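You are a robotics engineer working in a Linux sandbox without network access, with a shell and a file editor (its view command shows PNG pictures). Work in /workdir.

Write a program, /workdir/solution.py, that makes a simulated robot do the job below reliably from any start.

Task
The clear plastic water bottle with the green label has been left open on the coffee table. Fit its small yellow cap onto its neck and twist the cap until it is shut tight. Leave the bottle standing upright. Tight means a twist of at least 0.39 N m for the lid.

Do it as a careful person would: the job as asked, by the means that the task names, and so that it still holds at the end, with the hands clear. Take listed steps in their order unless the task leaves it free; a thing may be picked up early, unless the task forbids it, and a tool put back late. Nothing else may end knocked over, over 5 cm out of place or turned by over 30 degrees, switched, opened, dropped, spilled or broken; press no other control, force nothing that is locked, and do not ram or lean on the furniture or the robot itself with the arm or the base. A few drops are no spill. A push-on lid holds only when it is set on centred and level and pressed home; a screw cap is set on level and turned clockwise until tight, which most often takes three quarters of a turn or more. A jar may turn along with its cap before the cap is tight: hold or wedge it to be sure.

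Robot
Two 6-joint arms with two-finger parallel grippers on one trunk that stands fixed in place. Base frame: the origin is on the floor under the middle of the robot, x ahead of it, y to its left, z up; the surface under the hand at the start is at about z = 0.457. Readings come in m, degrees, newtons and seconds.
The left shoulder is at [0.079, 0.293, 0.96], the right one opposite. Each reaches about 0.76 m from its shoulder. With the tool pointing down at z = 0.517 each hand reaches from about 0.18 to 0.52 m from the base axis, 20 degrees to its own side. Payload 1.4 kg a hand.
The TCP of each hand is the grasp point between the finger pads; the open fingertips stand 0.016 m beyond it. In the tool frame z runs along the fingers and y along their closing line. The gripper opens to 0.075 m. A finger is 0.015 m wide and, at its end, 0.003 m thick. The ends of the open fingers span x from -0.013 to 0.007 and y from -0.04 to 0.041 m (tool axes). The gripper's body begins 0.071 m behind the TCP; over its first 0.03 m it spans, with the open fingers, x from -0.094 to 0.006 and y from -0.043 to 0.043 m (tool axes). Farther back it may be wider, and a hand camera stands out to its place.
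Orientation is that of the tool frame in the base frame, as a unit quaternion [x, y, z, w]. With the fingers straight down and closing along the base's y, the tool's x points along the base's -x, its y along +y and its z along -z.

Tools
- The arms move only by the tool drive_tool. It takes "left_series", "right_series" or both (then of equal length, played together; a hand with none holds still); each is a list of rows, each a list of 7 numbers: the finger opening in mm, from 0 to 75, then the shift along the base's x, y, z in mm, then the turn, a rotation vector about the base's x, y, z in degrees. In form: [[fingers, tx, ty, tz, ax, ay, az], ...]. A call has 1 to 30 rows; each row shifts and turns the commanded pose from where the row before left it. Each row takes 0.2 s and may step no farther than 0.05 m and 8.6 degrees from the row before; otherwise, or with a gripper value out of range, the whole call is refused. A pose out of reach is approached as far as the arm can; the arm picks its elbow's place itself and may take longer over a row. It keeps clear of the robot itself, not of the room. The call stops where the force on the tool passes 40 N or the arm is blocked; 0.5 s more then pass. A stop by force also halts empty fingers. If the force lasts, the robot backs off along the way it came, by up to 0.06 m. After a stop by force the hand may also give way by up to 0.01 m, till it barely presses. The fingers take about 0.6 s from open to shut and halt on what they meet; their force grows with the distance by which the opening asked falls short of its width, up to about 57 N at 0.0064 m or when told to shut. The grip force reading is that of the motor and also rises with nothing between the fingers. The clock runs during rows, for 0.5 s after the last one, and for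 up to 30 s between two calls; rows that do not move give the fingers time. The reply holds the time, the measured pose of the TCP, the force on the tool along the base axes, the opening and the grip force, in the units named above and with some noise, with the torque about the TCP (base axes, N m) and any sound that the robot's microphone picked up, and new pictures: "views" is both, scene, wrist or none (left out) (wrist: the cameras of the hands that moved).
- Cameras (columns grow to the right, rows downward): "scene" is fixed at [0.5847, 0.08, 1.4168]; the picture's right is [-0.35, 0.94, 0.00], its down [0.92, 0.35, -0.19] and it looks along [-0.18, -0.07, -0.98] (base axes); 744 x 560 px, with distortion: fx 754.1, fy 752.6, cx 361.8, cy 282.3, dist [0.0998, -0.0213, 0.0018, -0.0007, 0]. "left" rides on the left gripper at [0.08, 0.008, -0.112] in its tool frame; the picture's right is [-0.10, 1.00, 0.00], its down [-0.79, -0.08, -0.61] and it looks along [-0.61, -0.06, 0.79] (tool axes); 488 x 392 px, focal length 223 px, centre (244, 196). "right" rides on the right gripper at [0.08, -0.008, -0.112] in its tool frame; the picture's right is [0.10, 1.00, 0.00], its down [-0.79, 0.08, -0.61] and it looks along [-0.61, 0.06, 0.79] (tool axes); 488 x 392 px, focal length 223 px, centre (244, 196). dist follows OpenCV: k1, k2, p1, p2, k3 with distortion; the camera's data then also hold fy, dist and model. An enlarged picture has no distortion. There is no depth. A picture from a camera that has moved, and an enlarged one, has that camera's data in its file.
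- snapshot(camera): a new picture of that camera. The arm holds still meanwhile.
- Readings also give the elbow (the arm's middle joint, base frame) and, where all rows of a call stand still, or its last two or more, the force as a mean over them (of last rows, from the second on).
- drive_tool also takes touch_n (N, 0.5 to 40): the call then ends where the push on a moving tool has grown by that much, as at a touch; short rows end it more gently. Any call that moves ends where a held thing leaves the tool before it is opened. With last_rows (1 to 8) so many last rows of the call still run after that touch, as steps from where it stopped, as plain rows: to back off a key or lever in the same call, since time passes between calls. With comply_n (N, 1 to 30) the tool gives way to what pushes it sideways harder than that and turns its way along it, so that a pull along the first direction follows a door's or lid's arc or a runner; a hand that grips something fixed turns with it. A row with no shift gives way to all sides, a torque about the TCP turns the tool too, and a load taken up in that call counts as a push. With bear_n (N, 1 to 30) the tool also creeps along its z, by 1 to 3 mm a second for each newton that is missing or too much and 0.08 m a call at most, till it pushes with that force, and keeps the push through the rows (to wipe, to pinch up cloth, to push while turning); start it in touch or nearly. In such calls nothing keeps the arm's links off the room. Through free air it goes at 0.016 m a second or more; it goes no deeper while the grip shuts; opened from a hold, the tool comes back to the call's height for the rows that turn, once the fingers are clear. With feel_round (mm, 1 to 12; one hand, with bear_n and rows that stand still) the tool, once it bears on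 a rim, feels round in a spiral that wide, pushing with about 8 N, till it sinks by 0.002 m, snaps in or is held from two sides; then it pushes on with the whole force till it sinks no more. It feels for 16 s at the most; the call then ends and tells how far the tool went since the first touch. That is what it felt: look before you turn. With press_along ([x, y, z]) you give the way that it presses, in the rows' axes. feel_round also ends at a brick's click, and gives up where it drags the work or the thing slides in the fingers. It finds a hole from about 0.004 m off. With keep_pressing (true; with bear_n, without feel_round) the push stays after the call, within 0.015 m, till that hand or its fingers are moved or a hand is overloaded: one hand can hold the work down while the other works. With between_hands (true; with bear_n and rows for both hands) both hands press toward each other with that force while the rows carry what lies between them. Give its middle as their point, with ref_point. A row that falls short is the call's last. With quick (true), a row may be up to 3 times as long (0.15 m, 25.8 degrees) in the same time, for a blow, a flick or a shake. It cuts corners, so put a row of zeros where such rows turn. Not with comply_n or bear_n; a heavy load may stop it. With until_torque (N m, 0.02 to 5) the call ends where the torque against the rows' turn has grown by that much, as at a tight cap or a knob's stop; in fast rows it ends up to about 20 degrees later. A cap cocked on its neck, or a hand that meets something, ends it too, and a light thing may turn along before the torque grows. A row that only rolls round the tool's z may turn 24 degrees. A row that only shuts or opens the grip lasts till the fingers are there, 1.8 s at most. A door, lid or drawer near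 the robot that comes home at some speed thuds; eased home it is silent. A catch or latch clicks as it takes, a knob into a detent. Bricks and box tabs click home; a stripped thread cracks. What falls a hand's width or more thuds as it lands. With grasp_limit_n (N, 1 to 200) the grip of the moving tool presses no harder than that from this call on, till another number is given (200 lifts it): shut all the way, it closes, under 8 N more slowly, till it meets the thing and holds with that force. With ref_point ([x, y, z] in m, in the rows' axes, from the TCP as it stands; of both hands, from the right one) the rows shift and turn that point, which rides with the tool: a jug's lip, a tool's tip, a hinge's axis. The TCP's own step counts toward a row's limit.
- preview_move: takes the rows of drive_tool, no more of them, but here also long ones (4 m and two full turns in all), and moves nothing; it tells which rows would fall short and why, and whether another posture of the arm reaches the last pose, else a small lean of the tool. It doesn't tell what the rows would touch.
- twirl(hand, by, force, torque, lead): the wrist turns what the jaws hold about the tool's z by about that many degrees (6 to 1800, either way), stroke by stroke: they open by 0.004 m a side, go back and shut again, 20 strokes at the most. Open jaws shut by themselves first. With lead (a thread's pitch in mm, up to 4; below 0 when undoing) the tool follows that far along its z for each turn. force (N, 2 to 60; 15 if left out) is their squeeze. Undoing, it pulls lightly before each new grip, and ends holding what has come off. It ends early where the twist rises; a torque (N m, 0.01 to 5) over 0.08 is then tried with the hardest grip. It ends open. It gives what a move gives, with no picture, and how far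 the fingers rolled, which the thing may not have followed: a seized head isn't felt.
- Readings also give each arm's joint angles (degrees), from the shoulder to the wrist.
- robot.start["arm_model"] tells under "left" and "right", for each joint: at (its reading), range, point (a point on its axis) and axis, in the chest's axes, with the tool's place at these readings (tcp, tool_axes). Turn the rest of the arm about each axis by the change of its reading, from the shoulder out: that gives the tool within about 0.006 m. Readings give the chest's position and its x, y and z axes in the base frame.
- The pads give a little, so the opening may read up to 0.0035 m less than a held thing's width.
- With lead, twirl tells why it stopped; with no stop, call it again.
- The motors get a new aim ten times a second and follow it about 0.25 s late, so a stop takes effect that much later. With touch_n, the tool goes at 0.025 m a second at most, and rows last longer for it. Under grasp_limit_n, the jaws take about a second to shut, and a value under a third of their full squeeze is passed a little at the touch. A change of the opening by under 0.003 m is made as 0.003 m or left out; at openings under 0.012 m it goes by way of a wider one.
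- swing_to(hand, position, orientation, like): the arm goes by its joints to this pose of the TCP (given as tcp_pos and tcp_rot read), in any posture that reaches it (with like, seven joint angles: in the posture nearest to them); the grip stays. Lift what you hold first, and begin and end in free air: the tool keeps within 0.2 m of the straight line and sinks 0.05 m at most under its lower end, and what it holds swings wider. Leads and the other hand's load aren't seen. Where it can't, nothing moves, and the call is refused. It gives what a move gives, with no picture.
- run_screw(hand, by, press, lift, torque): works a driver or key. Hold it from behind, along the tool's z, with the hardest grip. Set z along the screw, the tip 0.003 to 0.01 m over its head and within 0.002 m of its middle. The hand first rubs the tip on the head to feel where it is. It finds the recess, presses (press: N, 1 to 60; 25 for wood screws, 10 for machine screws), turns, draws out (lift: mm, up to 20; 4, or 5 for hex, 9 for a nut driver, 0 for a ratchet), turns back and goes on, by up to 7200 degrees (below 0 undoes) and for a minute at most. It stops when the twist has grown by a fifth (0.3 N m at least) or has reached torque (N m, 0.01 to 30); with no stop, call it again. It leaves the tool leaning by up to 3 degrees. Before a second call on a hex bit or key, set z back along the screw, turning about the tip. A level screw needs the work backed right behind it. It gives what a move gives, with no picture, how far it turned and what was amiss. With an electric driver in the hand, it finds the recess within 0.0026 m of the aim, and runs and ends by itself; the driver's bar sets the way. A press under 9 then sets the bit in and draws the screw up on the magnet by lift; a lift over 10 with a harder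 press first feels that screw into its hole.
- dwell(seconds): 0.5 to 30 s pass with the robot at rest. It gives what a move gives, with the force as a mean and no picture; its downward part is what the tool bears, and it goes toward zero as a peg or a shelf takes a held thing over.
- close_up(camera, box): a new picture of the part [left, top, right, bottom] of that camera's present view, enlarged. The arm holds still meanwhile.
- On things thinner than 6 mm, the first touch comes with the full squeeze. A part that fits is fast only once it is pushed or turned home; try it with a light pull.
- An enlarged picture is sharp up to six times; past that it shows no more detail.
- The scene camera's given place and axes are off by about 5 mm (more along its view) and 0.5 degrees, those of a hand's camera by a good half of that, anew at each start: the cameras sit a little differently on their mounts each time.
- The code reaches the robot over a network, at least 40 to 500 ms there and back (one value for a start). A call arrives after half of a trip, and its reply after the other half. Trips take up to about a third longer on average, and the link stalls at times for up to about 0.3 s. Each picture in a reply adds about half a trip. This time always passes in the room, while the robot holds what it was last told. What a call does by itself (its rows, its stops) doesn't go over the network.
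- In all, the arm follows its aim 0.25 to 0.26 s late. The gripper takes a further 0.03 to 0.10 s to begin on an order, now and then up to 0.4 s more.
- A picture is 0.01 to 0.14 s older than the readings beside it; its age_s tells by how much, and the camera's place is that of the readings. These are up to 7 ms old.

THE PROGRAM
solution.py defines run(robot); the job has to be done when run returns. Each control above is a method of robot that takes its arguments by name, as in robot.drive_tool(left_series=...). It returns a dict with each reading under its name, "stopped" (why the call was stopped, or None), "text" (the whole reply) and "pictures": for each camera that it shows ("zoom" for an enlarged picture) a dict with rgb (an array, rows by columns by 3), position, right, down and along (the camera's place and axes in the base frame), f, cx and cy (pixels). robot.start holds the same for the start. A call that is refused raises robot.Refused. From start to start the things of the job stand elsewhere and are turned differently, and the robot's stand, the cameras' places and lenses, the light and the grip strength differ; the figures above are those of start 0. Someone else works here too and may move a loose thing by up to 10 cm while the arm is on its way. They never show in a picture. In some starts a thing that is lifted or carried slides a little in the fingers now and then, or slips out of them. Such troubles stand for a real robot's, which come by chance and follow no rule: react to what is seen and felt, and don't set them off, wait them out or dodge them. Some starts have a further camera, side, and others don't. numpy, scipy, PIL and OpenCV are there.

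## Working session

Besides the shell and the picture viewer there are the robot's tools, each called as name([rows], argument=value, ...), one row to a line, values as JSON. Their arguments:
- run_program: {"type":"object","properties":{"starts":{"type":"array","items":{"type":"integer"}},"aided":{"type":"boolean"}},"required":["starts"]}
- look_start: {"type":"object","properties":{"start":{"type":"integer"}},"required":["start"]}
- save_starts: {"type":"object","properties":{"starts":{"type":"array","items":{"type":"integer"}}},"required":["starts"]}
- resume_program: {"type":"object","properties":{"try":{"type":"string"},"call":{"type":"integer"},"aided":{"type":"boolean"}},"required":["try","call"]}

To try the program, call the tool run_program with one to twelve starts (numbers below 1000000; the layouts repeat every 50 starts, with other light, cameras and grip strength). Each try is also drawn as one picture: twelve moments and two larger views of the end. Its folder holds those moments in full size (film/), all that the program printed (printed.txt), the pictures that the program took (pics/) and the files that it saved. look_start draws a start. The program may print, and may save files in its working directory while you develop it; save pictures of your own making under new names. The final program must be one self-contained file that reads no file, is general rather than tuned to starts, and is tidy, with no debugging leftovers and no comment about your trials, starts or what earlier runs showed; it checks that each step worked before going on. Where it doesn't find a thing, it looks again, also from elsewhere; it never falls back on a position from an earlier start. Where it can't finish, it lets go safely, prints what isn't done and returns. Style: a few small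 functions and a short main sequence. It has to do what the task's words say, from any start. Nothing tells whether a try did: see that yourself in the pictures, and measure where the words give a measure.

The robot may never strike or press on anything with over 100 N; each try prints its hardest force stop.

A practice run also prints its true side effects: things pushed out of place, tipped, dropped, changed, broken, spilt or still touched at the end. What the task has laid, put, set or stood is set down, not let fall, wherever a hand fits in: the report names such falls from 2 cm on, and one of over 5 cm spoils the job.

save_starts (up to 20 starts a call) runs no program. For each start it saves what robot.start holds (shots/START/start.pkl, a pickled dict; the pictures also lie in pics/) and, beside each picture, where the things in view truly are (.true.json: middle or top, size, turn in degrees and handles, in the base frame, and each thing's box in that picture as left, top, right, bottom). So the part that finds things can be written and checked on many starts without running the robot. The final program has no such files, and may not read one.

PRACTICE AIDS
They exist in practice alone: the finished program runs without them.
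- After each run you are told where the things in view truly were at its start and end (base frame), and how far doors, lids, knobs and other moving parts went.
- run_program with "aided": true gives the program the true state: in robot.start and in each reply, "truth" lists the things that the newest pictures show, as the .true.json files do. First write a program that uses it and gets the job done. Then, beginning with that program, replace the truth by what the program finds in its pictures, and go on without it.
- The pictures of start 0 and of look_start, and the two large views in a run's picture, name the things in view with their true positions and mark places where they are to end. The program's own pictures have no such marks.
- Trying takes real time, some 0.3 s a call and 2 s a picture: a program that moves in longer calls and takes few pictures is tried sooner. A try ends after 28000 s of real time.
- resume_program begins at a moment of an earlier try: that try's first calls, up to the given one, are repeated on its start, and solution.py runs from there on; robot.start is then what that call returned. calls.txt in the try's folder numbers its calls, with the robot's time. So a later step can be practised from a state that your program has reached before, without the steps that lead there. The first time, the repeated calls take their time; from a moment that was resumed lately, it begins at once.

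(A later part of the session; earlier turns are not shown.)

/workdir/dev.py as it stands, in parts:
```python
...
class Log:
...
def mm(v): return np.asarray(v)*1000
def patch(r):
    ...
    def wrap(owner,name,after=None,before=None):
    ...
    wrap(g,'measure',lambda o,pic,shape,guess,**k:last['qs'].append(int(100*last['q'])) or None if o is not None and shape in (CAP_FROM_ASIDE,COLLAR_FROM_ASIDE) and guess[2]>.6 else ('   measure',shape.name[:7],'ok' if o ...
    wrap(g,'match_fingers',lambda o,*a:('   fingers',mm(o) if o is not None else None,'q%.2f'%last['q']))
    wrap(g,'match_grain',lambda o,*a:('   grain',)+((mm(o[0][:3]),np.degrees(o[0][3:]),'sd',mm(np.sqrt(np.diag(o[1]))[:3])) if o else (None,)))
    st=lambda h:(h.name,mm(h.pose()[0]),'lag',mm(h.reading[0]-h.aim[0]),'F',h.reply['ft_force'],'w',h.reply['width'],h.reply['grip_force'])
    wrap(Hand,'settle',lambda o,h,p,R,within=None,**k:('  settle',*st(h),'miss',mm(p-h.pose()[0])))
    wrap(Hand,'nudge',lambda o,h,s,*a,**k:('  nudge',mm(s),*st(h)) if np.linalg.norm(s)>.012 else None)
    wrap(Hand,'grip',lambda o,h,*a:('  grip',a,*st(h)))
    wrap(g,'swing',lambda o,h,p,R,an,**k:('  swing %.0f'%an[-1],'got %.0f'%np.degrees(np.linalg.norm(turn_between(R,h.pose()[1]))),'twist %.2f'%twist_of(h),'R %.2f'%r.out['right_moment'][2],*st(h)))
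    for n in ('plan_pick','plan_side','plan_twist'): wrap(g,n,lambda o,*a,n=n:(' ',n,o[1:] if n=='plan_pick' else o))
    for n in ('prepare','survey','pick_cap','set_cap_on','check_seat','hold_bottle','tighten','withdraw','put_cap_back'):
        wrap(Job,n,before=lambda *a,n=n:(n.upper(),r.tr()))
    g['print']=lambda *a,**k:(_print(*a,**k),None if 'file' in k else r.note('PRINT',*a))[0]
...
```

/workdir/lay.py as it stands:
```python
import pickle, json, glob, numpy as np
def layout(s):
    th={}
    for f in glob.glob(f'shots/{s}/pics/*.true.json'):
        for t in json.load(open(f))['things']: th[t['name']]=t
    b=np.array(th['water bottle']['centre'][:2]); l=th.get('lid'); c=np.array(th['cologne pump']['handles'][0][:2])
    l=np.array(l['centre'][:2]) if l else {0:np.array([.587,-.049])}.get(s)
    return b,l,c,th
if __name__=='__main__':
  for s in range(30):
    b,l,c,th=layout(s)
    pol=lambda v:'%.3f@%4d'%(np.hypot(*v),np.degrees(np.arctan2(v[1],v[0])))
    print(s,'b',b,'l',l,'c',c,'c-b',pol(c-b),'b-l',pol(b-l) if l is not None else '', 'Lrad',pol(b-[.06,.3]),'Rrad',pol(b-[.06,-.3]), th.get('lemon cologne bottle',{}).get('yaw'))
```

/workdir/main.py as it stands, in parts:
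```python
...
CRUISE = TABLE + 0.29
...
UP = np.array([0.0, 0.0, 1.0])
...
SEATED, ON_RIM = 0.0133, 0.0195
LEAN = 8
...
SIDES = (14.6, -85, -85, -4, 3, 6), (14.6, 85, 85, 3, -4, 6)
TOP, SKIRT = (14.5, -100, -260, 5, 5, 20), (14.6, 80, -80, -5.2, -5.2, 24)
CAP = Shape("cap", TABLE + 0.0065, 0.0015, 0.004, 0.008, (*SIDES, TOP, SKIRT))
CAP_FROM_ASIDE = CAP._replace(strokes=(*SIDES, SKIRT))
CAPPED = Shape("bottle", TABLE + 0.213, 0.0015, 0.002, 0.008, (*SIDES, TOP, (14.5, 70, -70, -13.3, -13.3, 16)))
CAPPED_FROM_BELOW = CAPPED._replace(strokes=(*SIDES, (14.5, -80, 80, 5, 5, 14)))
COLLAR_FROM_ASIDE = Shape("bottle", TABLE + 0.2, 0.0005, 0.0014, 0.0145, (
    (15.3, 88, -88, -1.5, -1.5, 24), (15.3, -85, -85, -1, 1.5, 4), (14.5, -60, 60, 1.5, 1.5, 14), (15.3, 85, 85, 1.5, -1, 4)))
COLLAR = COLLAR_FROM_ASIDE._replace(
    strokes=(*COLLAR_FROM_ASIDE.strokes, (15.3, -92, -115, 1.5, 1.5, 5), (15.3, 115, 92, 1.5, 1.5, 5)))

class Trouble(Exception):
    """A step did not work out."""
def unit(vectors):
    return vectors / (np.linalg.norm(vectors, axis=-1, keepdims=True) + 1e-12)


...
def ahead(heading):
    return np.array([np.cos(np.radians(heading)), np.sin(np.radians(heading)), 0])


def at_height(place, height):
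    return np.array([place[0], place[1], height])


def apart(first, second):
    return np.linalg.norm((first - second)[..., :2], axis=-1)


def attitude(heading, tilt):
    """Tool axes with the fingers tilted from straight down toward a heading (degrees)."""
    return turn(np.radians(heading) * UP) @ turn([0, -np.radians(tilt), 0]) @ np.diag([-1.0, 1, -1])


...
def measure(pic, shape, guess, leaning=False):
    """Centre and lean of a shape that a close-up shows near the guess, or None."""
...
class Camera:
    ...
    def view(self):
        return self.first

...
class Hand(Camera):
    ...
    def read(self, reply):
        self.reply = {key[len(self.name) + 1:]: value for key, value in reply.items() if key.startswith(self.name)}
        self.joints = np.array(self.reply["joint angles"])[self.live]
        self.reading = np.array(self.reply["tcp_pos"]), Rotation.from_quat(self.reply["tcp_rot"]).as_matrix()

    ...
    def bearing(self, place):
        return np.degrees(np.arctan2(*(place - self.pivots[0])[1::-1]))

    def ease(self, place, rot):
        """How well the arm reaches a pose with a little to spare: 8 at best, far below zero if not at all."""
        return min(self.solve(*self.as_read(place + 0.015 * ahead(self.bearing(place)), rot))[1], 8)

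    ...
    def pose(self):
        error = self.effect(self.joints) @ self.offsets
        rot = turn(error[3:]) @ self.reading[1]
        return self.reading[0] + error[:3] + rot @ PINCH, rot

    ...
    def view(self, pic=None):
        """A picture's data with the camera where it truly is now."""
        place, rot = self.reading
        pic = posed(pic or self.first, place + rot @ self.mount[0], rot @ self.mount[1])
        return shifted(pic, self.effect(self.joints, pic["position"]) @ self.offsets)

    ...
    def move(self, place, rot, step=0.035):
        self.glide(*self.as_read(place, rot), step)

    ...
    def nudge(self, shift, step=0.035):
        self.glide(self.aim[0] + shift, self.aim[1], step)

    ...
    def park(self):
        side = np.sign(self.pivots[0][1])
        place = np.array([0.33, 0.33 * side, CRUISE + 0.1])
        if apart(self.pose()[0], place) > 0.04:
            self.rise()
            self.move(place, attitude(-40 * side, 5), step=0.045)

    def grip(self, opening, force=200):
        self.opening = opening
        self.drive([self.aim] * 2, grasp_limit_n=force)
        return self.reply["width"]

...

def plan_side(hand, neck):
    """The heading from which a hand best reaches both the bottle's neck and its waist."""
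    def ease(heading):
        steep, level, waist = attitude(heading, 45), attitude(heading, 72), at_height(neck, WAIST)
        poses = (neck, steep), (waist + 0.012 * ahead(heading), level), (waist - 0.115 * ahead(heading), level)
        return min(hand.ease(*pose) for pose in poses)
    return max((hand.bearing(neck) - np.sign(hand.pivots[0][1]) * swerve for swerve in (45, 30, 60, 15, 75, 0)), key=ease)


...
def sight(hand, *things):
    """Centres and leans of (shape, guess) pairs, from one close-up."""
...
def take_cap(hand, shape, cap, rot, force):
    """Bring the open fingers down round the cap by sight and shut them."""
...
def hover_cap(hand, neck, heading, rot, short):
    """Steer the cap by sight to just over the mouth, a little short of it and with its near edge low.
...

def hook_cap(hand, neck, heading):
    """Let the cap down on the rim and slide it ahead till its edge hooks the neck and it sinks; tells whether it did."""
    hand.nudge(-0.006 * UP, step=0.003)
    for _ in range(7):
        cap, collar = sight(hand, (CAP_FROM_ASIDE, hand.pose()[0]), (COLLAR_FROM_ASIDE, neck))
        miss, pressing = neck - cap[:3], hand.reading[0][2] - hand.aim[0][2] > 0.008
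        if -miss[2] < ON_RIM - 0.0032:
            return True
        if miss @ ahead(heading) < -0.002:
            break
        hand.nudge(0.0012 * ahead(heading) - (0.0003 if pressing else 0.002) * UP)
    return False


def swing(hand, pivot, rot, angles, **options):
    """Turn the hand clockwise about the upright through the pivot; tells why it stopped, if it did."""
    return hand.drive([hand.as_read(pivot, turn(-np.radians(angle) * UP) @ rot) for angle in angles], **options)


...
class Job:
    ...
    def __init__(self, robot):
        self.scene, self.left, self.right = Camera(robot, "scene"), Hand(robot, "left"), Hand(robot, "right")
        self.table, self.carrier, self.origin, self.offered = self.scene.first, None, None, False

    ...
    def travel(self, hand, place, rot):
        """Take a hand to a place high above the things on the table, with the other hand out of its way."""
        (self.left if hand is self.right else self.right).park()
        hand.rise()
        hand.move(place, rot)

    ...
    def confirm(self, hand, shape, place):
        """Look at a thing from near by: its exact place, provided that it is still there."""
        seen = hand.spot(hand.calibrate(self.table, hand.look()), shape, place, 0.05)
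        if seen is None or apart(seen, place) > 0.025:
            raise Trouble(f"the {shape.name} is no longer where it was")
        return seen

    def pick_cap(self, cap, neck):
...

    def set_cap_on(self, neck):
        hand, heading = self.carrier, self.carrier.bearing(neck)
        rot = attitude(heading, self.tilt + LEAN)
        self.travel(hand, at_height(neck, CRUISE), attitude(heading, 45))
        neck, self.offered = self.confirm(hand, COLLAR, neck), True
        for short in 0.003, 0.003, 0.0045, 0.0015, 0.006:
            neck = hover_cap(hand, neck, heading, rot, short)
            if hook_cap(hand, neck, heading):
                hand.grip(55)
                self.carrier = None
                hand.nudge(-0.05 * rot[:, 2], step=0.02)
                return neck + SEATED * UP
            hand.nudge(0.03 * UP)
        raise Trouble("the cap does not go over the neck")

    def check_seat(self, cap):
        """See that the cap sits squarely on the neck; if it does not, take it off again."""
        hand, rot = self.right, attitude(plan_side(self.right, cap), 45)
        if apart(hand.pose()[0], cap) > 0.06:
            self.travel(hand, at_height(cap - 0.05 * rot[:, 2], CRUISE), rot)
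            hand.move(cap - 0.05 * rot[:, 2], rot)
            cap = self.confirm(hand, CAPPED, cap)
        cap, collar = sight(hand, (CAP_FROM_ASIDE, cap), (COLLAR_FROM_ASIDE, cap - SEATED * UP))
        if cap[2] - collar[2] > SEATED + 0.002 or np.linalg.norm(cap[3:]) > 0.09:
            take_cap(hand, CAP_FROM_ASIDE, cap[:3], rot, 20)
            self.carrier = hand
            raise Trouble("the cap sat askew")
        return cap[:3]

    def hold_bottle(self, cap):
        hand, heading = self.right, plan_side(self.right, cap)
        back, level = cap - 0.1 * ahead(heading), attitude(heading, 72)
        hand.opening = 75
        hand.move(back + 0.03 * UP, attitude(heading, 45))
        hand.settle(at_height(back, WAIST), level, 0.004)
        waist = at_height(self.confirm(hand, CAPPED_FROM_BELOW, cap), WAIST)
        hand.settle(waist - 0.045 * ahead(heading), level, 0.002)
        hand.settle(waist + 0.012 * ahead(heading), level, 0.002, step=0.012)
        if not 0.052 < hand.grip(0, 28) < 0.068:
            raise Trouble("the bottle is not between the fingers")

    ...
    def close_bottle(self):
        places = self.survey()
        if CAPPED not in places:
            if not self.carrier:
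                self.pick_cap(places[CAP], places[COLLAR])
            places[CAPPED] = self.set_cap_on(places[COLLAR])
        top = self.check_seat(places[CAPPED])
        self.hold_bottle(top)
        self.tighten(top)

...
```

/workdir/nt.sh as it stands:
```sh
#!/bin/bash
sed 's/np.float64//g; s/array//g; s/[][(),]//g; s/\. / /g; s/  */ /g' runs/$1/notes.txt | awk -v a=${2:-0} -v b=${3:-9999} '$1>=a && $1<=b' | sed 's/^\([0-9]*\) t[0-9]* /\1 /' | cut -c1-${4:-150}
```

View /workdir/m.png

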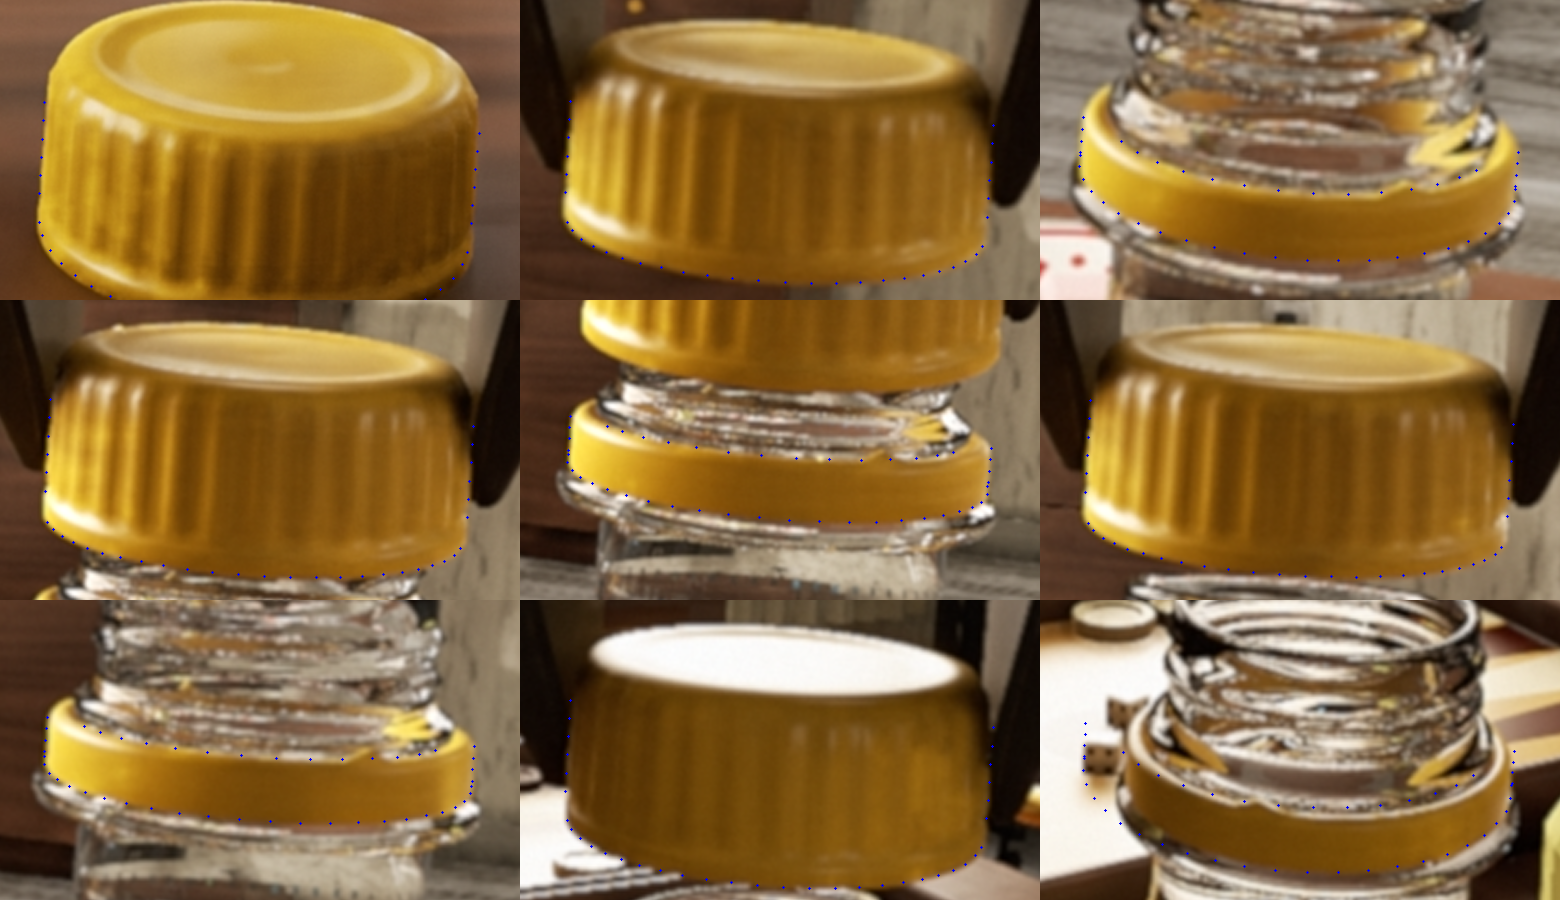

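```bash
cd /workdir && cat > fitm.py <<'EOF'
import pickle,sys
exec(open('main.py').read())
np.set_printoptions(suppress=True,linewidth=200,precision=1)
P=[]
for r in ('013_start22','015_start22','016_start22'):
    M=pickle.load(open(f'runs/{r}/meas.pkl','rb'))
    for a,b in zip(M,M[1:]):
        if a['n']==b['n'] and a['shape']=='CAP_FROM_ASIDE' and a['lid'] and a['got'] is not None and b['got'] is not None: P.append((a,b))
print(len(P))
def ev(cap,col,sub=3):
    E=[]
    for a,b in P[::sub]:
        pic=a['pic']; c=measure(pic,cap,a['guess'],True); k=measure(pic,col,b['guess'])
        if c is None or k is None: continue
        fw=unit(at_height(k[:3]-pic['position'],0)); M=np.array([fw,np.cross(UP,fw),UP])
        T=M@(1000*(np.array(a['lid']['centre'])-a['bot']['centre'])-[0,0,94]); rel=1000*M@(c-k)[:3]
        eye=pic['position']; h=1000*(c[2]-(eye+(k[:3]-eye)*apart(c[:3],eye)/apart(k[:3],eye))[2])
        E.append([int(a['run'][:3]),T[2],*(rel-T),h-T[2],-np.degrees(M@c[3:])[1]-a['lid']['tilt'],a['bot']['tilt'],T[0]])
    E=np.array(E)
    for run in (13,15,16):
        for lo,hi in (0,18),(18,27),(27,60):
            s=E[(E[:,0]==run)&(E[:,1]>=lo)&(E[:,1]<hi)&(E[:,7]<1)]
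            if len(s): print('  ',run,lo,len(s),'d/l/z/happ/lean',np.median(s[:,2:7],0),'sd',s[:,2:7].std(0))
for f,r in (1.5,16.1),(2.5,16.1),(2.5,16.4):
    print(f,r)
    cap=CAP_FROM_ASIDE._replace(fillet=f/1000,strokes=((16.1-f,-85,-85,-4,3,6),(16.1-f,85,85,3,-4,6),(r-f,80,-80,-6.7+f,-6.7+f,24)))
    ev(cap,COLLAR_FROM_ASIDE)
EOF
python3 fitm.py
```

```text
198
1.5 16.1
   13 18 4 d/l/z/happ/lean [ 1.4  0.4 -0.3  1.2 -2.6] sd [0.4 0.3 0.2 0.5 0.5]
   13 27 4 d/l/z/happ/lean [ 1.2  0.1 -0.1  0.2 -2.5] sd [0.3 0.3 0.2 1.2 0.3]
   15 0 2 d/l/z/happ/lean [ 3.4 -0.1 -0.3  0.6 -2.1] sd [0.6 0.1 0.6 0.6 0. ]
   15 18 15 d/l/z/happ/lean [ 2.2  0.  -0.3 -0.4 -2.2] sd [0.5 0.3 0.5 0.8 0.6]
   15 27 13 d/l/z/happ/lean [ 2.3 -0.1 -0.8 -0.4 -2.4] sd [3.9 0.5 1.9 1.3 0.7]
   16 0 1 d/l/z/happ/lean [ 3.5 -0.2 -0.3  0.3 -3.6] sd [0. 0. 0. 0. 0.]
   16 18 10 d/l/z/happ/lean [ 3.2 -0.1 -0.6 -0.9 -4. ] sd [0.5 0.5 0.3 0.4 0.4]
   16 27 11 d/l/z/happ/lean [ 2.6 -0.3 -0.7 -0.9 -3.5] sd [0.7 0.4 0.3 0.5 0.3]
2.5 16.1
   13 18 4 d/l/z/happ/lean [ 1.4  0.3 -0.9  0.6 -4.7] sd [0.5 0.3 0.2 0.5 0.5]
   13 27 4 d/l/z/happ/lean [ 1.1  0.1 -0.6 -0.4 -4.1] sd [0.2 0.3 0.2 1.2 0.4]
   15 0 2 d/l/z/happ/lean [ 3.2 -0.1 -0.9 -0.  -4.1] sd [0.6 0.1 0.6 0.6 0.1]
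   15 18 15 d/l/z/happ/lean [ 2.  -0.  -0.8 -1.  -4. ] sd [0.6 0.3 0.5 0.8 0.5]
   15 27 13 d/l/z/happ/lean [ 2.2 -0.1 -1.3 -0.9 -4. ] sd [3.9 0.5 2.  1.3 0.8]
   16 0 1 d/l/z/happ/lean [ 3.6 -0.2 -0.8 -0.2 -5.2] sd [0. 0. 0. 0. 0.]
   16 18 10 d/l/z/happ/lean [ 3.2 -0.1 -1.2 -1.4 -5.7] sd [0.5 0.5 0.3 0.4 0.5]
   16 27 11 d/l/z/happ/lean [ 2.3 -0.3 -1.2 -1.5 -5.1] sd [0.6 0.4 0.3 0.5 0.3]
2.5 16.4
   13 18 4 d/l/z/happ/lean [ 1.3  0.3 -0.6  0.9 -3.3] sd [0.5 0.3 0.2 0.4 0.5]
   13 27 4 d/l/z/happ/lean [ 1.3  0.1 -0.4 -0.1 -2.7] sd [0.2 0.3 0.2 1.2 0.3]
   15 0 2 d/l/z/happ/lean [ 3.3 -0.1 -0.5  0.4 -2.7] sd [0.5 0.1 0.7 0.7 0.3]
   15 18 15 d/l/z/happ/lean [ 2.2  0.  -0.5 -0.7 -2.7] sd [0.6 0.3 0.5 0.8 0.6]
   15 27 13 d/l/z/happ/lean [ 2.3 -0.1 -1.1 -0.6 -3.1] sd [3.9 0.5 2.  1.3 0.8]
   16 0 1 d/l/z/happ/lean [ 3.6 -0.2 -0.6  0.  -4.4] sd [0. 0. 0. 0. 0.]
   16 18 10 d/l/z/happ/lean [ 3.2 -0.1 -0.9 -1.2 -4.8] sd [0.4 0.5 0.3 0.4 0.4]
   16 27 11 d/l/z/happ/lean [ 2.3 -0.3 -1.  -1.2 -4.4] sd [0.7 0.4 0.3 0.5 0.3]
```

```bash
cd /workdir && python3 - <<'EOF'
src=open('fitm.py').read().split('for f,r in')[0]
exec(src)
for f,s,r,c in (.7,16.0,16.1,15.5),(.7,16.0,16.3,15.5),(.5,15.9,16.1,15.45):
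    print(f,s,r,c)
    cap=CAP_FROM_ASIDE._replace(fillet=f/1000,strokes=((s-f,-85,-85,-4,3,6),(s-f,85,85,3,-4,6),(r-f,80,-80,-6.7+f,-6.7+f,24)))
    col=COLLAR_FROM_ASIDE._replace(strokes=((c, 88, -88, -1.5, -1.5, 24), (c, -85, -85, -1, 1.5, 4), (14.5, -60, 60, 1.5, 1.5, 14), (c, 85, 85, 1.5, -1, 4)))
    ev(cap,col)
EOF
```

```text
198
0.7 16.0 16.1 15.5
   13 18 4 d/l/z/happ/lean [-0.9  0.3  1.2  1.8 -0.9] sd [0.3 0.2 0.3 0.4 0.6]
   13 27 4 d/l/z/happ/lean [-1.4  0.1  1.7  0.7 -0.6] sd [0.3 0.3 0.1 1.2 0.4]
   15 0 2 d/l/z/happ/lean [ 0.9 -0.1  1.1  1.2 -0.2] sd [0.5 0.1 0.6 0.6 0.1]
   15 18 15 d/l/z/happ/lean [-0.5 -0.   1.3  0.2 -0.2] sd [0.6 0.3 0.5 0.8 0.6]
   15 27 13 d/l/z/happ/lean [-0.2 -0.1  0.9  0.1 -0.5] sd [3.9 0.5 2.  1.3 0.9]
   16 0 1 d/l/z/happ/lean [ 1.  -0.1  0.7  0.9 -1.8] sd [0. 0. 0. 0. 0.]
   16 18 10 d/l/z/happ/lean [ 0.5 -0.1  0.4 -0.4 -2.1] sd [0.4 0.5 0.3 0.4 0.4]
   16 27 11 d/l/z/happ/lean [-0.3 -0.3  0.5 -0.6 -1.7] sd [0.6 0.4 0.4 0.5 0.3]
0.7 16.0 16.3 15.5
   13 18 4 d/l/z/happ/lean [-0.9  0.4  1.5  2.1  0.3] sd [0.3 0.2 0.3 0.5 0.4]
   13 27 4 d/l/z/happ/lean [-1.3  0.1  2.   1.   0.6] sd [0.4 0.3 0.1 1.2 0.4]
   15 0 2 d/l/z/happ/lean [ 0.8 -0.1  1.5  1.6  1. ] sd [0.3 0.1 0.7 0.7 0.2]
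   15 18 15 d/l/z/happ/lean [-0.5 -0.   1.5  0.4  0.8] sd [0.6 0.3 0.5 0.8 0.6]
   15 27 13 d/l/z/happ/lean [-0.  -0.1  1.1  0.5  0.5] sd [3.9 0.5 2.  1.3 0.9]
   16 0 1 d/l/z/happ/lean [ 1.1 -0.1  0.9  1.1 -0.8] sd [0. 0. 0. 0. 0.]
   16 18 10 d/l/z/happ/lean [ 0.4 -0.1  0.6 -0.1 -1.1] sd [0.5 0.5 0.3 0.4 0.5]
   16 27 11 d/l/z/happ/lean [-0.3 -0.3  0.7 -0.3 -0.9] sd [0.6 0.4 0.4 0.5 0.3]
0.5 15.9 16.1 15.45
   13 18 4 d/l/z/happ/lean [-1.3  0.3  1.6  1.9  0.2] sd [0.4 0.2 0.2 0.5 0.5]
   13 27 4 d/l/z/happ/lean [-1.8  0.1  2.   0.8  0.4] sd [0.3 0.3 0.1 1.2 0.3]
   15 0 2 d/l/z/happ/lean [ 0.3 -0.1  1.6  1.5  0.9] sd [0.3 0.1 0.7 0.6 0.1]
   15 18 15 d/l/z/happ/lean [-0.9 -0.   1.6  0.3  0.6] sd [0.6 0.3 0.5 0.8 0.6]
   15 27 13 d/l/z/happ/lean [-0.6 -0.1  1.2  0.2  0.4] sd [3.9 0.5 2.  1.2 0.9]
   16 0 1 d/l/z/happ/lean [ 0.5 -0.1  1.   1.1 -0.9] sd [0. 0. 0. 0. 0.]
   16 18 10 d/l/z/happ/lean [-0.1 -0.1  0.6 -0.2 -1.2] sd [0.5 0.5 0.3 0.4 0.4]
   16 27 11 d/l/z/happ/lean [-0.8 -0.3  0.7 -0.5 -1. ] sd [0.6 0.4 0.4 0.5 0.3]
```

```bash
cd /workdir && cp main.py main_v2.py && python3 - <<'EOF'
s=open('main.py').read()
def rep(a,b):
    global s
    assert s.count(a)==1,(s.count(a),a)
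    s=s.replace(a,b)
rep("CAP_FROM_ASIDE = CAP._replace(strokes=(*SIDES, SKIRT))",
"CAP_FROM_ASIDE = CAP._replace(\n    fillet=0.0007, strokes=((15.3, -85, -85, -4, 3, 6), (15.3, 85, 85, 3, -4, 6), (15.5, 80, -80, -6, -6, 24)))")
rep("(15.3, 88, -88, -1.5, -1.5, 24), (15.3, -85, -85, -1, 1.5, 4), (14.5, -60, 60, 1.5, 1.5, 14), (15.3, 85, 85, 1.5, -1, 4)))",
    "(15.5, 88, -88, -1.5, -1.5, 24), (15.5, -85, -85, -1, 1.5, 4), (14.5, -60, 60, 1.5, 1.5, 14), (15.5, 85, 85, 1.5, -1, 4)))")
rep("(15.3, -92, -115, 1.5, 1.5, 5), (15.3, 115, 92, 1.5, 1.5, 5)","(15.5, -92, -115, 1.5, 1.5, 5), (15.5, 115, 92, 1.5, 1.5, 5)")
a=s.index("def hook_cap"); b=s.index("def swing")
s=s[:a]+'''def height_over(hand, cap, collar):
    """How high the cap stands over the collar, taking the two to be equally far from the camera."""
    eye = hand.view()["position"]
    return cap[2] - eye[2] - (collar[2] - eye[2]) * apart(cap[:3], eye) / apart(collar[:3], eye)


def hook_cap(hand, neck, heading):
    """Let the cap down on the rim and slide it ahead till its edge hooks the neck and it sinks; tells whether it did."""
    start = hand.pose()[0]
    hand.nudge(-0.006 * UP, step=0.003)
    for _ in range(10):
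        cap, collar = sight(hand, (CAP_FROM_ASIDE, hand.pose()[0]), (COLLAR_FROM_ASIDE, neck))
        height, pressing = height_over(hand, cap, collar), hand.reading[0][2] - hand.aim[0][2] > 0.008
        if height < ON_RIM - 0.003:
            return True
        if (hand.pose()[0] - start) @ ahead(heading) > 0.008:
            break
        hand.nudge(0.0012 * ahead(heading) - (0.0003 if pressing else 0.002) * UP)
    return False


'''+s[b:]
rep("self.table, self.carrier, self.origin, self.offered = self.scene.first, None, None, False",
    "self.table, self.carrier, self.origin, self.tilt, self.offered = self.scene.first, None, None, 45, False")
a=s.index("    def set_cap_on"); b=s.index("    def hold_bottle")
s=s[:a]+'''    def set_cap_on(self, neck):
        hand, heading = self.carrier, plan_front(self.carrier, neck)
        rot = attitude(heading, self.tilt + LEAN)
        self.travel(hand, at_height(neck, CRUISE), attitude(heading, 45))
        neck, self.offered = self.confirm(hand, COLLAR, neck), True
        for short in 0.003, 0.0045, 0.002, 0.003, 0.006:
            neck = hover_cap(hand, neck, heading, rot, short)
            if hook_cap(hand, neck, heading):
                hand.grip(55)
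                self.carrier = None
                hand.nudge(0.03 * UP, step=0.015)
                return neck + SEATED * UP
            hand.nudge(0.03 * UP)
        raise Trouble("the cap does not go over the neck")

    def check_seat(self, hand, cap):
        """See that the cap sits squarely on the neck; if it does not, take it off again."""
        rot = attitude(plan_front(hand, cap), 45)
        if apart(hand.pose()[0], cap) > 0.06:
            self.travel(hand, at_height(cap, CRUISE), rot)
            cap = self.confirm(hand, CAPPED, cap)
            hand.move(cap + 0.03 * UP, rot)
        cap, collar = sight(hand, (CAP_FROM_ASIDE, cap), (COLLAR_FROM_ASIDE, cap - SEATED * UP))
        if height_over(hand, cap, collar) > SEATED + 0.0025 or np.linalg.norm(cap[3:]) > 0.09:
            take_cap(hand, CAP_FROM_ASIDE, cap[:3], rot, 20)
            self.carrier, self.tilt = hand, 45
            raise Trouble("the cap sat askew")
        return cap[:3]

'''+s[b:]
rep('''        hand.opening = 75
        hand.move(back + 0.03 * UP, attitude(heading, 45))''','''        hand.opening = 75
        self.left.park()
        hand.move(back + 0.04 * UP, attitude(heading, 45))''')
rep('''def plan_side(hand, neck):''','''def plan_front(hand, neck):
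    """The straightest heading from which a hand reaches the bottle's neck."""
    def merit(heading):
        poses = (neck, attitude(heading, 45 + LEAN)), (at_height(neck, CRUISE), attitude(heading, 45))
        return min(hand.ease(*pose) for pose in poses) - abs(heading - hand.bearing(neck)) / 10
    return max((hand.bearing(neck) + swerve for swerve in range(-45, 46, 15)), key=merit)


def plan_side(hand, neck):''')
rep('''        if CAPPED not in places:
            if not self.carrier:
                self.pick_cap(places[CAP], places[COLLAR])
            places[CAPPED] = self.set_cap_on(places[COLLAR])
        top = self.check_seat(places[CAPPED])''','''        if CAPPED not in places and not self.carrier:
            self.pick_cap(places[CAP], places[COLLAR])
        hand = self.carrier or self.right
        top = self.check_seat(hand, places[CAPPED] if CAPPED in places else self.set_cap_on(places[COLLAR]))''')
open('main.py','w').write(s)
d=open('dev.py').read()
d=d.replace("for n in ('plan_pick','plan_side','plan_twist')","wrap(g,'height_over',lambda o,*a:('     happ %.1f'%mm(o),))\n    for n in ('plan_pick','plan_side','plan_twist','plan_front','hook_cap')")
open('dev.py','w').write(d)
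EOF
cat main.py dev.py > solution.py; python3 -c "import ast;ast.parse(open('solution.py').read())"; cat t4.py | head -30
```

```text
import pickle
exec(open('main.py').read())
from lay import layout
for s in range(30):
    class R: start=pickle.load(open(f'shots/{s}/start.pkl','rb'))
    h=Hand(R,'right'); n=np.r_[layout(s)[0],.67]
    print(s,'%.2f'%apart(n,h.pivots[0]),[int(min(h.ease(n+z*UP,attitude(h.bearing(n)+w,t)) for z,t in((0,55),(.077,45),(.04,55)))) for w in (0,15,30,45,60)],end=' | ')
```

run_program(starts=[22,7], aided=true)

```text
start 22: the program ran to its end; ended at 164 s after 144 calls; force stops 0; side effects: none; picture: runs/017_start22/film.png
truly, at the start (base frame, m): water bottle middle [0.369, 0.1, 0.563], turned -6.0 degrees; cologne pump middle [0.381, 0.298, 0.621], slid to -0.0 (shut 0.0, open 0.014); lid middle [0.516, -0.049, 0.463], turned -135.0 degrees; lemon cologne bottle middle [0.389, 0.29, 0.526], turned -135.0 degrees
truly, at the end (base frame, m): water bottle middle [0.363, 0.101, 0.563], turned -5.0 degrees; cologne pump middle [0.381, 0.298, 0.621], slid to -0.0 (shut 0.0, open 0.014); lid middle [0.363, 0.101, 0.668], turned 91.0 degrees; lemon cologne bottle middle [0.389, 0.29, 0.526], turned -135.0 degrees; backgammon checker middle [0.153, 0.334, 0.469], turned -135.0 degrees; turkish delight middle [0.498, 0.441, 0.478], turned -135.0 degrees; turkish delight middle [0.519, 0.42, 0.478], turned -119.0 degrees; die middle [0.202, 0.484, 0.471], turned -80.0 degrees; backgammon checker middle [0.128, 0.309, 0.469], turned -135.0 degrees; turkish delight middle [0.54, 0.399, 0.478], turned -103.0 degrees; turkish delight middle [0.52, 0.464, 0.478], turned -127.0 degrees
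truly, parts that move: cologne pump slides from 0 (shut) to 14 (open) mm: -0 at the start, -0 to -0 on the way, -0 at the end; television remote channel four key slides from 0 (shut) to 3 (open) mm: -0 at the start, -0 to -0 on the way, -0 at the end; television remote channel three key slides from 0 (shut) to 3 (open) mm: -0 at the start, -0 to -0 on the way, -0 at the end; air conditioner remote power key slides from 0 (shut) to 3 (open) mm: -0 at the start, -0 to -0 on the way, -0 at the end; television remote channel two key slides from 0 (shut) to 3 (open) mm: -0 at the start, -0 to -0 on the way, -0 at the end; television remote channel one key slides from 0 (shut) to 3 (open) mm: -0 at the start, -0 to -0 on the way, -0 at the end; television remote last channel key slides from 0 (shut) to 3 (open) mm: -0 at the start, -0 to -0 on the way, -0 at the end; air conditioner remote warmer key slides from 0 (shut) to 3 (open) mm: -0 at the start, -0 to -0 on the way, -0 at the end

start 7: the program ran to its end; ended at 159 s after 162 calls; force stops 0; side effects: none; picture: runs/017_start7/film.png
truly, at the start (base frame, m): water bottle middle [0.484, 0.142, 0.563], turned 76.0 degrees; cologne pump middle [0.416, 0.333, 0.621], slid to -0.0 (shut 0.0, open 0.014); lemon cologne bottle middle [0.424, 0.325, 0.526], turned -135.0 degrees
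truly, at the end (base frame, m): water bottle middle [0.484, 0.142, 0.563], turned 76.0 degrees; cologne pump middle [0.416, 0.333, 0.621], slid to -0.0 (shut 0.0, open 0.014); lid middle [0.484, 0.142, 0.67], turned -121.0 degrees; lemon cologne bottle middle [0.424, 0.325, 0.526], turned -135.0 degrees; backgammon checker middle [0.188, 0.369, 0.469], turned -135.0 degrees; backgammon checker middle [0.163, 0.344, 0.469], turned -135.0 degrees; die middle [0.237, 0.52, 0.471], turned -80.0 degrees
truly, parts that move: cologne pump slides from 0 (shut) to 14 (open) mm: -0 at the start, -0 to -0 on the way, -0 at the end; television remote channel three key slides from 0 (shut) to 3 (open) mm: -0 at the start, -0 to -0 on the way, -0 at the end; television remote channel four key slides from 0 (shut) to 3 (open) mm: -0 at the start, -0 to -0 on the way, -0 at the end; television remote channel one key slides from 0 (shut) to 3 (open) mm: -0 at the start, -0 to -0 on the way, -0 at the end; air conditioner remote power key slides from 0 (shut) to 3 (open) mm: -0 at the start, -0 to -0 on the way, -0 at the end; television remote channel two key slides from 0 (shut) to 3 (open) mm: -0 at the start, -0 to -0 on the way, -0 at the end; television remote last channel key slides from 0 (shut) to 3 (open) mm: -0 at the start, -0 to -0 on the way, -0 at the end; air conditioner remote warmer key slides from 0 (shut) to 3 (open) mm: -0 at the start, -0 to -0 on the way, -0 at the end
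close_bottle: the bottle is no longer where it was
close_bottle: the bottle is no longer where it was
close_bottle: the bottle is no longer where it was
close_bottle: the bottle is no longer where it was
close_bottle: the bottle is no longer where it was
close_bottle: the bottle is no longer where it was
Not done: the cap is not tight on the bottle.
```

```bash
cd /workdir && ./nt.sh 017_start22 0 999 170 | grep -v "   *settle" | cut -c1-170
```

```text
0 PREPARE | lid 516 -49 463 y-135 t0 bot 369 100 563 y-6 t0
0 fingers -1.7 1.2 6.3 q0.69
0 grain -2.7 -4.2 -4.7 -1.1 -1.4 1.3 sd 0.6 0.8 0.4
1 fingers 0.1 -0.9 -1.1 q0.64
1 grain None
4 fingers -0.1 0.2 -0.1 q0.70
4 grain -0.8 -1.7 -0.4 -0.4 -0.2 -0.1 sd 0.6 0.4 0.3
4 SURVEY | lid 516 -49 463 y-135 t0 bot 369 100 563 y-6 t0
6 measure bottle ok 368.8 98.9 652.9 d 0.8 0.4 -4.1 lean 0 -0 q0.62 l0.96 | lid 516 -49 463 y-135 t0 bot 369 100 563 y-6 t0
7 measure cap ok 525.6 -53.1 433.3 d 12.1 -1.6 -30.2 lean 0 -0 q0.81 l1.00 | lid 516 -49 463 y-135 t0 bot 369 100 563 y-6 t0
9 fingers -0.2 -0.2 -2.2 q0.75
9 grain 2.7 -6.6 -0 -2.6 -0.9 0.1 sd 0.5 0.5 0.4
10 measure bottle ok 369.7 99.1 653.8 d 1.7 0.6 -3.2 lean 0 -0 q0.79 l0.90 | lid 516 -49 463 y-135 t0 bot 369 100 563 y-6 t0
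11 measure cap ok 520.8 -52 453.1 d 5.8 -2 -10.4 lean 0 0 q0.82 l0.99 | lid 516 -49 463 y-135 t0 bot 369 100 563 y-6 t0
11 PICK_CAP | lid 516 -49 463 y-135 t0 bot 369 100 563 y-6 t0
11 plan_pick 28.796289829001555 45
14 grain 1.1 0 2.6 0.4 0 1 sd 0.7 0.9 0.7
15 measure cap ok 518.2 -51.8 459.9 d 3.7 1.7 -3.6 lean 0 -0 q0.72 l0.89 | lid 516 -49 463 y-135 t0 bot 369 100 563 y-6 t0
17 settle right 519.7 -53.7 484.6 lag 3.2 3.5 5.1 F 0.3 -0.3 0.5 w 0.0551 0.1 miss -1.5 1.9 1.3
18 measure cap ok 517.7 -50.7 461.6 d -0.5 1.1 1.6 lean -0 -0 q0.70 l0.87 | lid 516 -49 463 y-135 t0 bot 369 100 563 y-6 t0
19 settle right 517.8 -52.5 464.9 lag 3.8 1.4 4.7 F -4.0 -1.9 5.6 w 0.0551 0.1 miss -0.1 1.8 0.7
20 grip 0 20 right 517.3 -51.7 464.5 lag 3.3 2.2 4.3 F 0.9 -0.7 0.5 w 0.0308 15.9
21 nudge 0 0 30 right 507.6 -58.8 482.1 lag -6.1 -4.7 -8.1 F 0.3 0.0 -4.7 w 0.0308 15.6
21 SET_CAP_ON | lid 507 -59 480 y-135 t2 bot 369 100 563 y-6 t0
21 plan_front 52.30657774054113
22 nudge 0 0 264.9 right 513.5 -56.7 746.4 lag -1.2 -3.2 -7.5 F 4.6 2.5 -4.1 w 0.0308 16.0
24 grain -1.5 -3.6 8.5 -0.9 0.6 0.2 sd 1.3 1.3 1 
25 measure bottle ok 369.4 100.6 656.5 d 0.4 -0.4 -0.5 lean 0 -0 q0.78 l0.75 | lid 365 96 742 y-111 t1 bot 369 100 563 y-6 t0
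28 rel 0.2 -0.1 34.2 L -1.2 -7.2 T 0.8 0.6 33.0 t8/0 N -0.9 -0.4 3.1 lag 1.7 q 89 87
30 rel -0.8 -0.0 30.0 L -0.8 -6.8 T -0.6 0.8 29.0 t8/0 N -0.7 0.7 1.7 lag 2.7 q 88 86
32 rel -0.7 -0.1 25.0 L -0.4 -6.6 T -0.6 0.8 24.0 t9/0 N -0.5 -0.2 0.2 lag 2.6 q 87 85
34 rel -0.2 0.0 24.1 L -0.3 -6.1 T -0.6 0.8 24.0 t9/0 N -0.5 0.2 -0.1 lag 2.8 q 86 86
36 rel -1.3 0.3 23.5 L -0.5 -6.7 T -2.0 1.0 23.0 t9/0 N -0.4 -0.1 -0.1 lag 2.1 q 89 84
38 rel -1.2 0.6 19.1 L -0.2 -6.5 T -2.0 1.0 19.0 t9/0 N -0.5 -0.6 0.5 lag 4.2 q 89 82
38 happ 18.8
40 rel -0.3 0.5 16.3 L -0.2 -6.6 T -0.6 0.8 15.0 t8/0 N -0.7 -0.7 -0.0 lag 2.8 q 85 83
40 happ 16.2
40 hook_cap True
41 grip 55 right 367.9 99 678.2 lag 0.8 1.6 2.8 F -0.9 -0.1 2.1 w 0.0547 0.0
42 nudge 0 0 30 right 366.4 98 699.3 lag -0.7 0.6 -5.8 F 1.6 1.4 -3.0 w 0.0547 0.1
42 CHECK_SEAT | lid 369 100 670 y-111 t0 bot 369 100 563 y-6 t0
42 plan_front 52.3209915598248
43 rel 0.8 -0.1 13.3 L 0.3 0.9 T 0.0 0.0 13.0 t0/0 N 0.7 0.2 0.3 lag -5.4 q 87 87
43 happ 13.6
43 HOLD_BOTTLE | lid 369 100 670 y-111 t0 bot 369 100 563 y-6 t0
43 plan_side 97.33453724992228
46 settle right 382.6 2.9 574.9 lag 3.5 4.7 2.6 F -1.0 -0.1 3.3 w 0.0749 0.2 miss -0.5 -1.4 -0.9
47 fingers -1.8 0.2 2.7 q0.61
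47 grain None
48 measure bottle ok 366.4 109.4 676.9 d -2.4 15.2 6.9 lean -0 0 q0.65 l0.70 | lid 369 100 670 y-111 t0 bot 369 100 563 y-6 t0
50 settle right 372.7 64.3 574.5 lag 1 1 3.5 F 0.0 -0.7 4.2 w 0.0749 0.1 miss -0.5 0.5 -0.5
52 settle right 365.2 121.7 572.8 lag 2.7 2.6 3.7 F -1.9 -1.9 3.0 w 0.0749 0.1 miss -0.2 -0.3 1.2
53 grip 0 28 right 364 121.6 572.7 lag 1.6 2.5 3.5 F -1.3 -2.7 2.8 w 0.0612 26.6
53 TIGHTEN | lid 370 101 670 y-111 t0 bot 370 101 564 y-6 t0
53 plan_twist 10 80
55 fingers -0.4 -0.2 -0.4 q0.85
55 grain None
56 measure bottle ok 373.8 97.3 662 d 3.4 1.6 -8 lean 0 0 q0.54 l0.85 | lid 370 101 670 y-111 t0 bot 370 101 564 y-6 t0
57 settle left 371.5 98.2 687.5 lag -1.2 1.7 1.7 F -2.1 1.8 3.2 w 0.0551 0.0 miss 2.3 -0.9 0.5
58 measure bottle ok 372.2 94.1 667.9 d -1.6 -3.2 5.9 lean 0 0 q0.58 l0.82 | lid 370 101 670 y-111 t0 bot 370 101 564 y-6 t0
59 settle left 371.6 93.9 669.1 lag -0.5 1 2.5 F -3.6 3.3 3.2 w 0.0551 0.2 miss 0.6 0.2 -0.2
60 grip 0 42 left 372.3 93.4 668.7 lag 0.2 0.5 2.1 F -1.7 2.2 2.5 w 0.0304 38.2
61 TEXT 'left hand out of reach approached as far as the arm can: row 12 row 12: the arm would meet the other arm; short by 0.0 m and 8.0 degrees'
61 swing 160 got 72 twist 0.48 R -0.36 left 377.6 92.7 669 lag 4.4 0.1 0.2 F 1.7 1.4 -0.8 w 0.0304 38.1
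62 grip 55 left 381.9 102.3 669.8 lag 8.6 9.1 1.3 F 2.2 3.7 1.2 w 0.0551 0.0
63 nudge 0 0 30 left 374.1 98 693.5 lag 1.3 4.8 -4.9 F 2.0 -1.3 -2.3 w 0.0555 0.1
64 TEXT 'left hand out of reach approached as far as the arm can: row 16 row 16: joint 6 at its end 1 is at the shoulder; short by 0.001 m and 8.0 degrees'
72 settle left 374.4 94.3 694.6 lag 0.2 3.1 -2.8 F 0.0 0.2 -0.3 w 0.0555 0.0 miss -2.1 -0.2 -0.6
73 measure bottle ok 375.5 99.5 665.5 d 3.3 5.4 -2.5 lean 0 0 q0.52 l0.70 | lid 374 102 670 y-180 t2 bot 372 100 564 y-6 t2
82 settle left 378.4 99.1 666.5 lag 0.2 4.2 -5 F 3.3 -1.6 -2.8 w 0.0555 0.0 miss -2.9 0.4 -0 
83 grip 0 42 left 375.8 99.4 666.4 lag -2.3 4.5 -5 F 1.0 -1.0 0.3 w 0.0304 40.4
84 TEXT 'left hand out of reach approached as far as the arm can: row 1 row 1: joint 6 at its end 1 is at the shoulder; short by 0.004 m and 2.0 degrees'
84 swing 160 got 42 twist -0.06 R 0.13 left 376.6 100.1 666.6 lag -0.9 0.6 0.2 F 1.8 -2.7 0.6 w 0.0304 41.1
85 grip 55 left 376.7 100.2 666.5 lag -0.8 0.7 0.1 F 1.8 -0.9 -1.4 w 0.0543 0.1
86 nudge 0 0 30 left 379.5 99.3 695.8 lag 2.1 -0.3 -0.7 F 4.3 -2.6 -4.2 w 0.0543 0.0
87 TEXT 'left hand out of reach approached as far as the arm can: row 1 row 1: joint 6 at its end 1 is at the shoulder; short by 0.001 m and 8.0 degrees'
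95 settle left 376.9 98.5 689.7 lag 9.3 1 8.7 F 1.1 -0.9 -0.7 w 0.0543 0.1 miss -1.5 1 1.7
96 measure bottle ok 375.5 98.2 665.4 d 0.1 -1.2 -0.1 lean 0 0 q0.55 l0.74 | lid 375 102 670 y-179 t2 bot 372 100 564 y-6 t2
105 settle left 376.2 98.5 665 lag 6.2 3.1 5.9 F -1.0 1.3 0.5 w 0.0543 0.2 miss -0.7 -0.3 1.3
106 grip 0 42 left 375.6 97.7 665.5 lag 5.6 2.3 6.4 F -0.1 0.4 0.1 w 0.0304 39.0
107 STOP stopped in row 3 left hand: the torque grew by the amount asked; the commanded pose is now the measured one
107 swing 160 got 37 twist -0.04 R -0.12 left 377.6 98.8 665.9 lag 0 0 0 F 2.1 -0.9 -0.3 w 0.0304 38.5
108 swing 4 got 3 twist 0.09 R -0.14 left 377.4 98.8 665.8 lag -0.2 -0 0.2 F 1.9 -1.8 0.6 w 0.0304 38.2
109 swing 7 got 6 twist 0.07 R -0.15 left 377.5 98.8 665.8 lag -0.1 0.1 0.2 F 1.3 -0.1 0.4 w 0.0304 38.4
110 swing 10 got 9 twist 0.10 R -0.10 left 376.6 98.2 665.6 lag -1 -0.6 0 F -3.9 2.3 2.5 w 0.0304 38.4
111 swing 14 got 13 twist 0.14 R -0.16 left 376.9 97.9 665.9 lag -0.8 -0.9 0.2 F -2.4 -0.3 0.5 w 0.0304 38.6
112 swing 18 got 16 twist 0.10 R -0.03 left 376.8 98.1 665.7 lag -0.9 -0.6 0 F -5.5 2.9 1.8 w 0.0304 38.9
113 swing 21 got 20 twist 0.16 R 0.01 left 377.9 97.7 665.8 lag 0.2 -1 0.1 F 0.2 0.3 -0.2 w 0.0304 39.7
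114 swing 24 got 23 twist 0.13 R -0.12 left 378 97.8 665.5 lag 0.3 -0.9 -0.2 F -5.3 2.7 0.8 w 0.0304 38.7
115 swing 28 got 27 twist 0.14 R -0.07 left 378.3 96.6 665.7 lag 0.5 -2 -0 F -3.1 1.4 -0.2 w 0.0304 38.8
116 swing 32 got 30 twist 0.12 R -0.07 left 378.6 96.5 665.6 lag 0.9 -2.1 -0.2 F -3.8 0.6 0.0 w 0.0304 39.0
117 swing 35 got 34 twist 0.11 R -0.05 left 378.9 95.9 665.7 lag 1.2 -2.7 -0.1 F -2.0 0.4 0.4 w 0.0304 39.4
118 swing 38 got 37 twist 0.16 R -0.01 left 379.4 95.6 665.7 lag 1.6 -3 -0.1 F -3.0 0.5 -0.5 w 0.0304 38.9
119 swing 42 got 41 twist 0.09 R -0.09 left 379.2 94.7 665.7 lag 1.4 -3.9 -0.1 F -0.3 -0.2 -0.2 w 0.0308 39.5
120 swing 46 got 44 twist 0.08 R -0.05 left 379.2 94.7 665.5 lag 1.5 -3.9 -0.3 F -2.8 2.5 0.4 w 0.0308 39.4
121 swing 49 got 47 twist 0.11 R -0.02 left 379.8 94.3 665.6 lag 2 -4.2 -0.2 F -1.3 -0.4 0.4 w 0.0308 39.0
122 swing 52 got 51 twist 0.09 R -0.08 left 379.9 93.9 665.7 lag 2.1 -4.6 -0.1 F 1.6 -0.7 -0.1 w 0.0308 39.8
123 swing 56 got 54 twist 0.12 R -0.01 left 379.4 93.8 665.3 lag 1.6 -4.7 -0.5 F -5.4 2.7 0.9 w 0.0308 39.5
124 swing 60 got 58 twist 0.14 R -0.01 left 379.8 93.6 665.3 lag 2 -4.9 -0.5 F -2.2 1.4 0.2 w 0.0308 39.6
125 swing 63 got 61 twist 0.09 R -0.01 left 378.8 92.9 665.3 lag 1.1 -5.6 -0.5 F -4.7 2.5 1.5 w 0.0308 39.4
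126 swing 66 got 65 twist 0.20 R -0.08 left 379.2 93.2 665.4 lag 1.5 -5.3 -0.4 F -1.8 2.1 0.2 w 0.0308 39.7
127 swing 70 got 67 twist 0.40 R -0.23 left 379.8 92.7 665.1 lag 2 -5.7 -0.7 F -3.1 2.0 0.7 w 0.0308 39.4
128 swing 74 got 70 twist 0.42 R -0.34 left 380.8 92.6 665.3 lag 3 -5.8 -0.6 F 0.3 0.3 0.6 w 0.0308 39.5
129 swing 77 got 73 twist 0.40 R -0.29 left 381.1 92.4 665.4 lag 3.2 -6 -0.5 F 3.4 -0.3 0.2 w 0.0308 39.7
130 swing 80 got 77 twist 0.45 R -0.37 left 381.8 92.3 665.4 lag 3.9 -6 -0.6 F 2.9 -1.2 0.5 w 0.0308 38.7
131 swing 84 got 80 twist 0.44 R -0.27 left 381.5 93.3 665.5 lag 3.7 -5.1 -0.4 F -1.4 2.1 0.4 w 0.0308 39.5
132 swing 88 got 83 twist 0.53 R -0.38 left 382.8 92.8 665.8 lag 4.9 -5.6 -0.2 F 2.8 -1.0 0.1 w 0.0304 38.8
133 swing 91 got 87 twist 0.50 R -0.38 left 383 93.1 665.7 lag 5.1 -5.3 -0.3 F 1.3 -0.4 -1.0 w 0.0304 39.6
134 swing 94 got 90 twist 0.51 R -0.46 left 383.2 93.3 665.7 lag 5.3 -5.1 -0.2 F -0.2 2.4 -0.3 w 0.0304 38.2
135 swing 98 got 93 twist 0.55 R -0.50 left 384.6 92.8 665.7 lag 6.6 -5.6 -0.3 F 2.7 0.0 -0.1 w 0.0304 38.9
136 swing 102 got 96 twist 0.82 R -0.62 left 385.4 92.3 665.8 lag 7.4 -6 -0.2 F 6.6 -3.0 -0.5 w 0.0304 38.7
136 WITHDRAW | lid 382 101 669 y84 t5 bot 374 103 565 y-5 t5
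137 grip 55 left 388.2 103.9 667.4 lag 10.1 4.9 1.6 F 5.2 -1.8 -1.3 w 0.0551 0.1
138 nudge 0 0 79.6 left 372 103.6 738.1 lag -5 4.4 -6.9 F -2.0 2.5 -1.8 w 0.0555 0.0
140 grip 75 right 366.1 122 571.6 lag 3.4 2.9 2.4 F -1.1 0.0 -0.1 w 0.0749 0.1
142 nudge 0 0 176.9 right 382.2 25 746.7 lag 4.5 2 -1.8 F 3.1 2.7 -4.5 w 0.0749 0.1
144 END | lid 363 101 668 y91 t0 bot 363 101 563 y-5 t0
```

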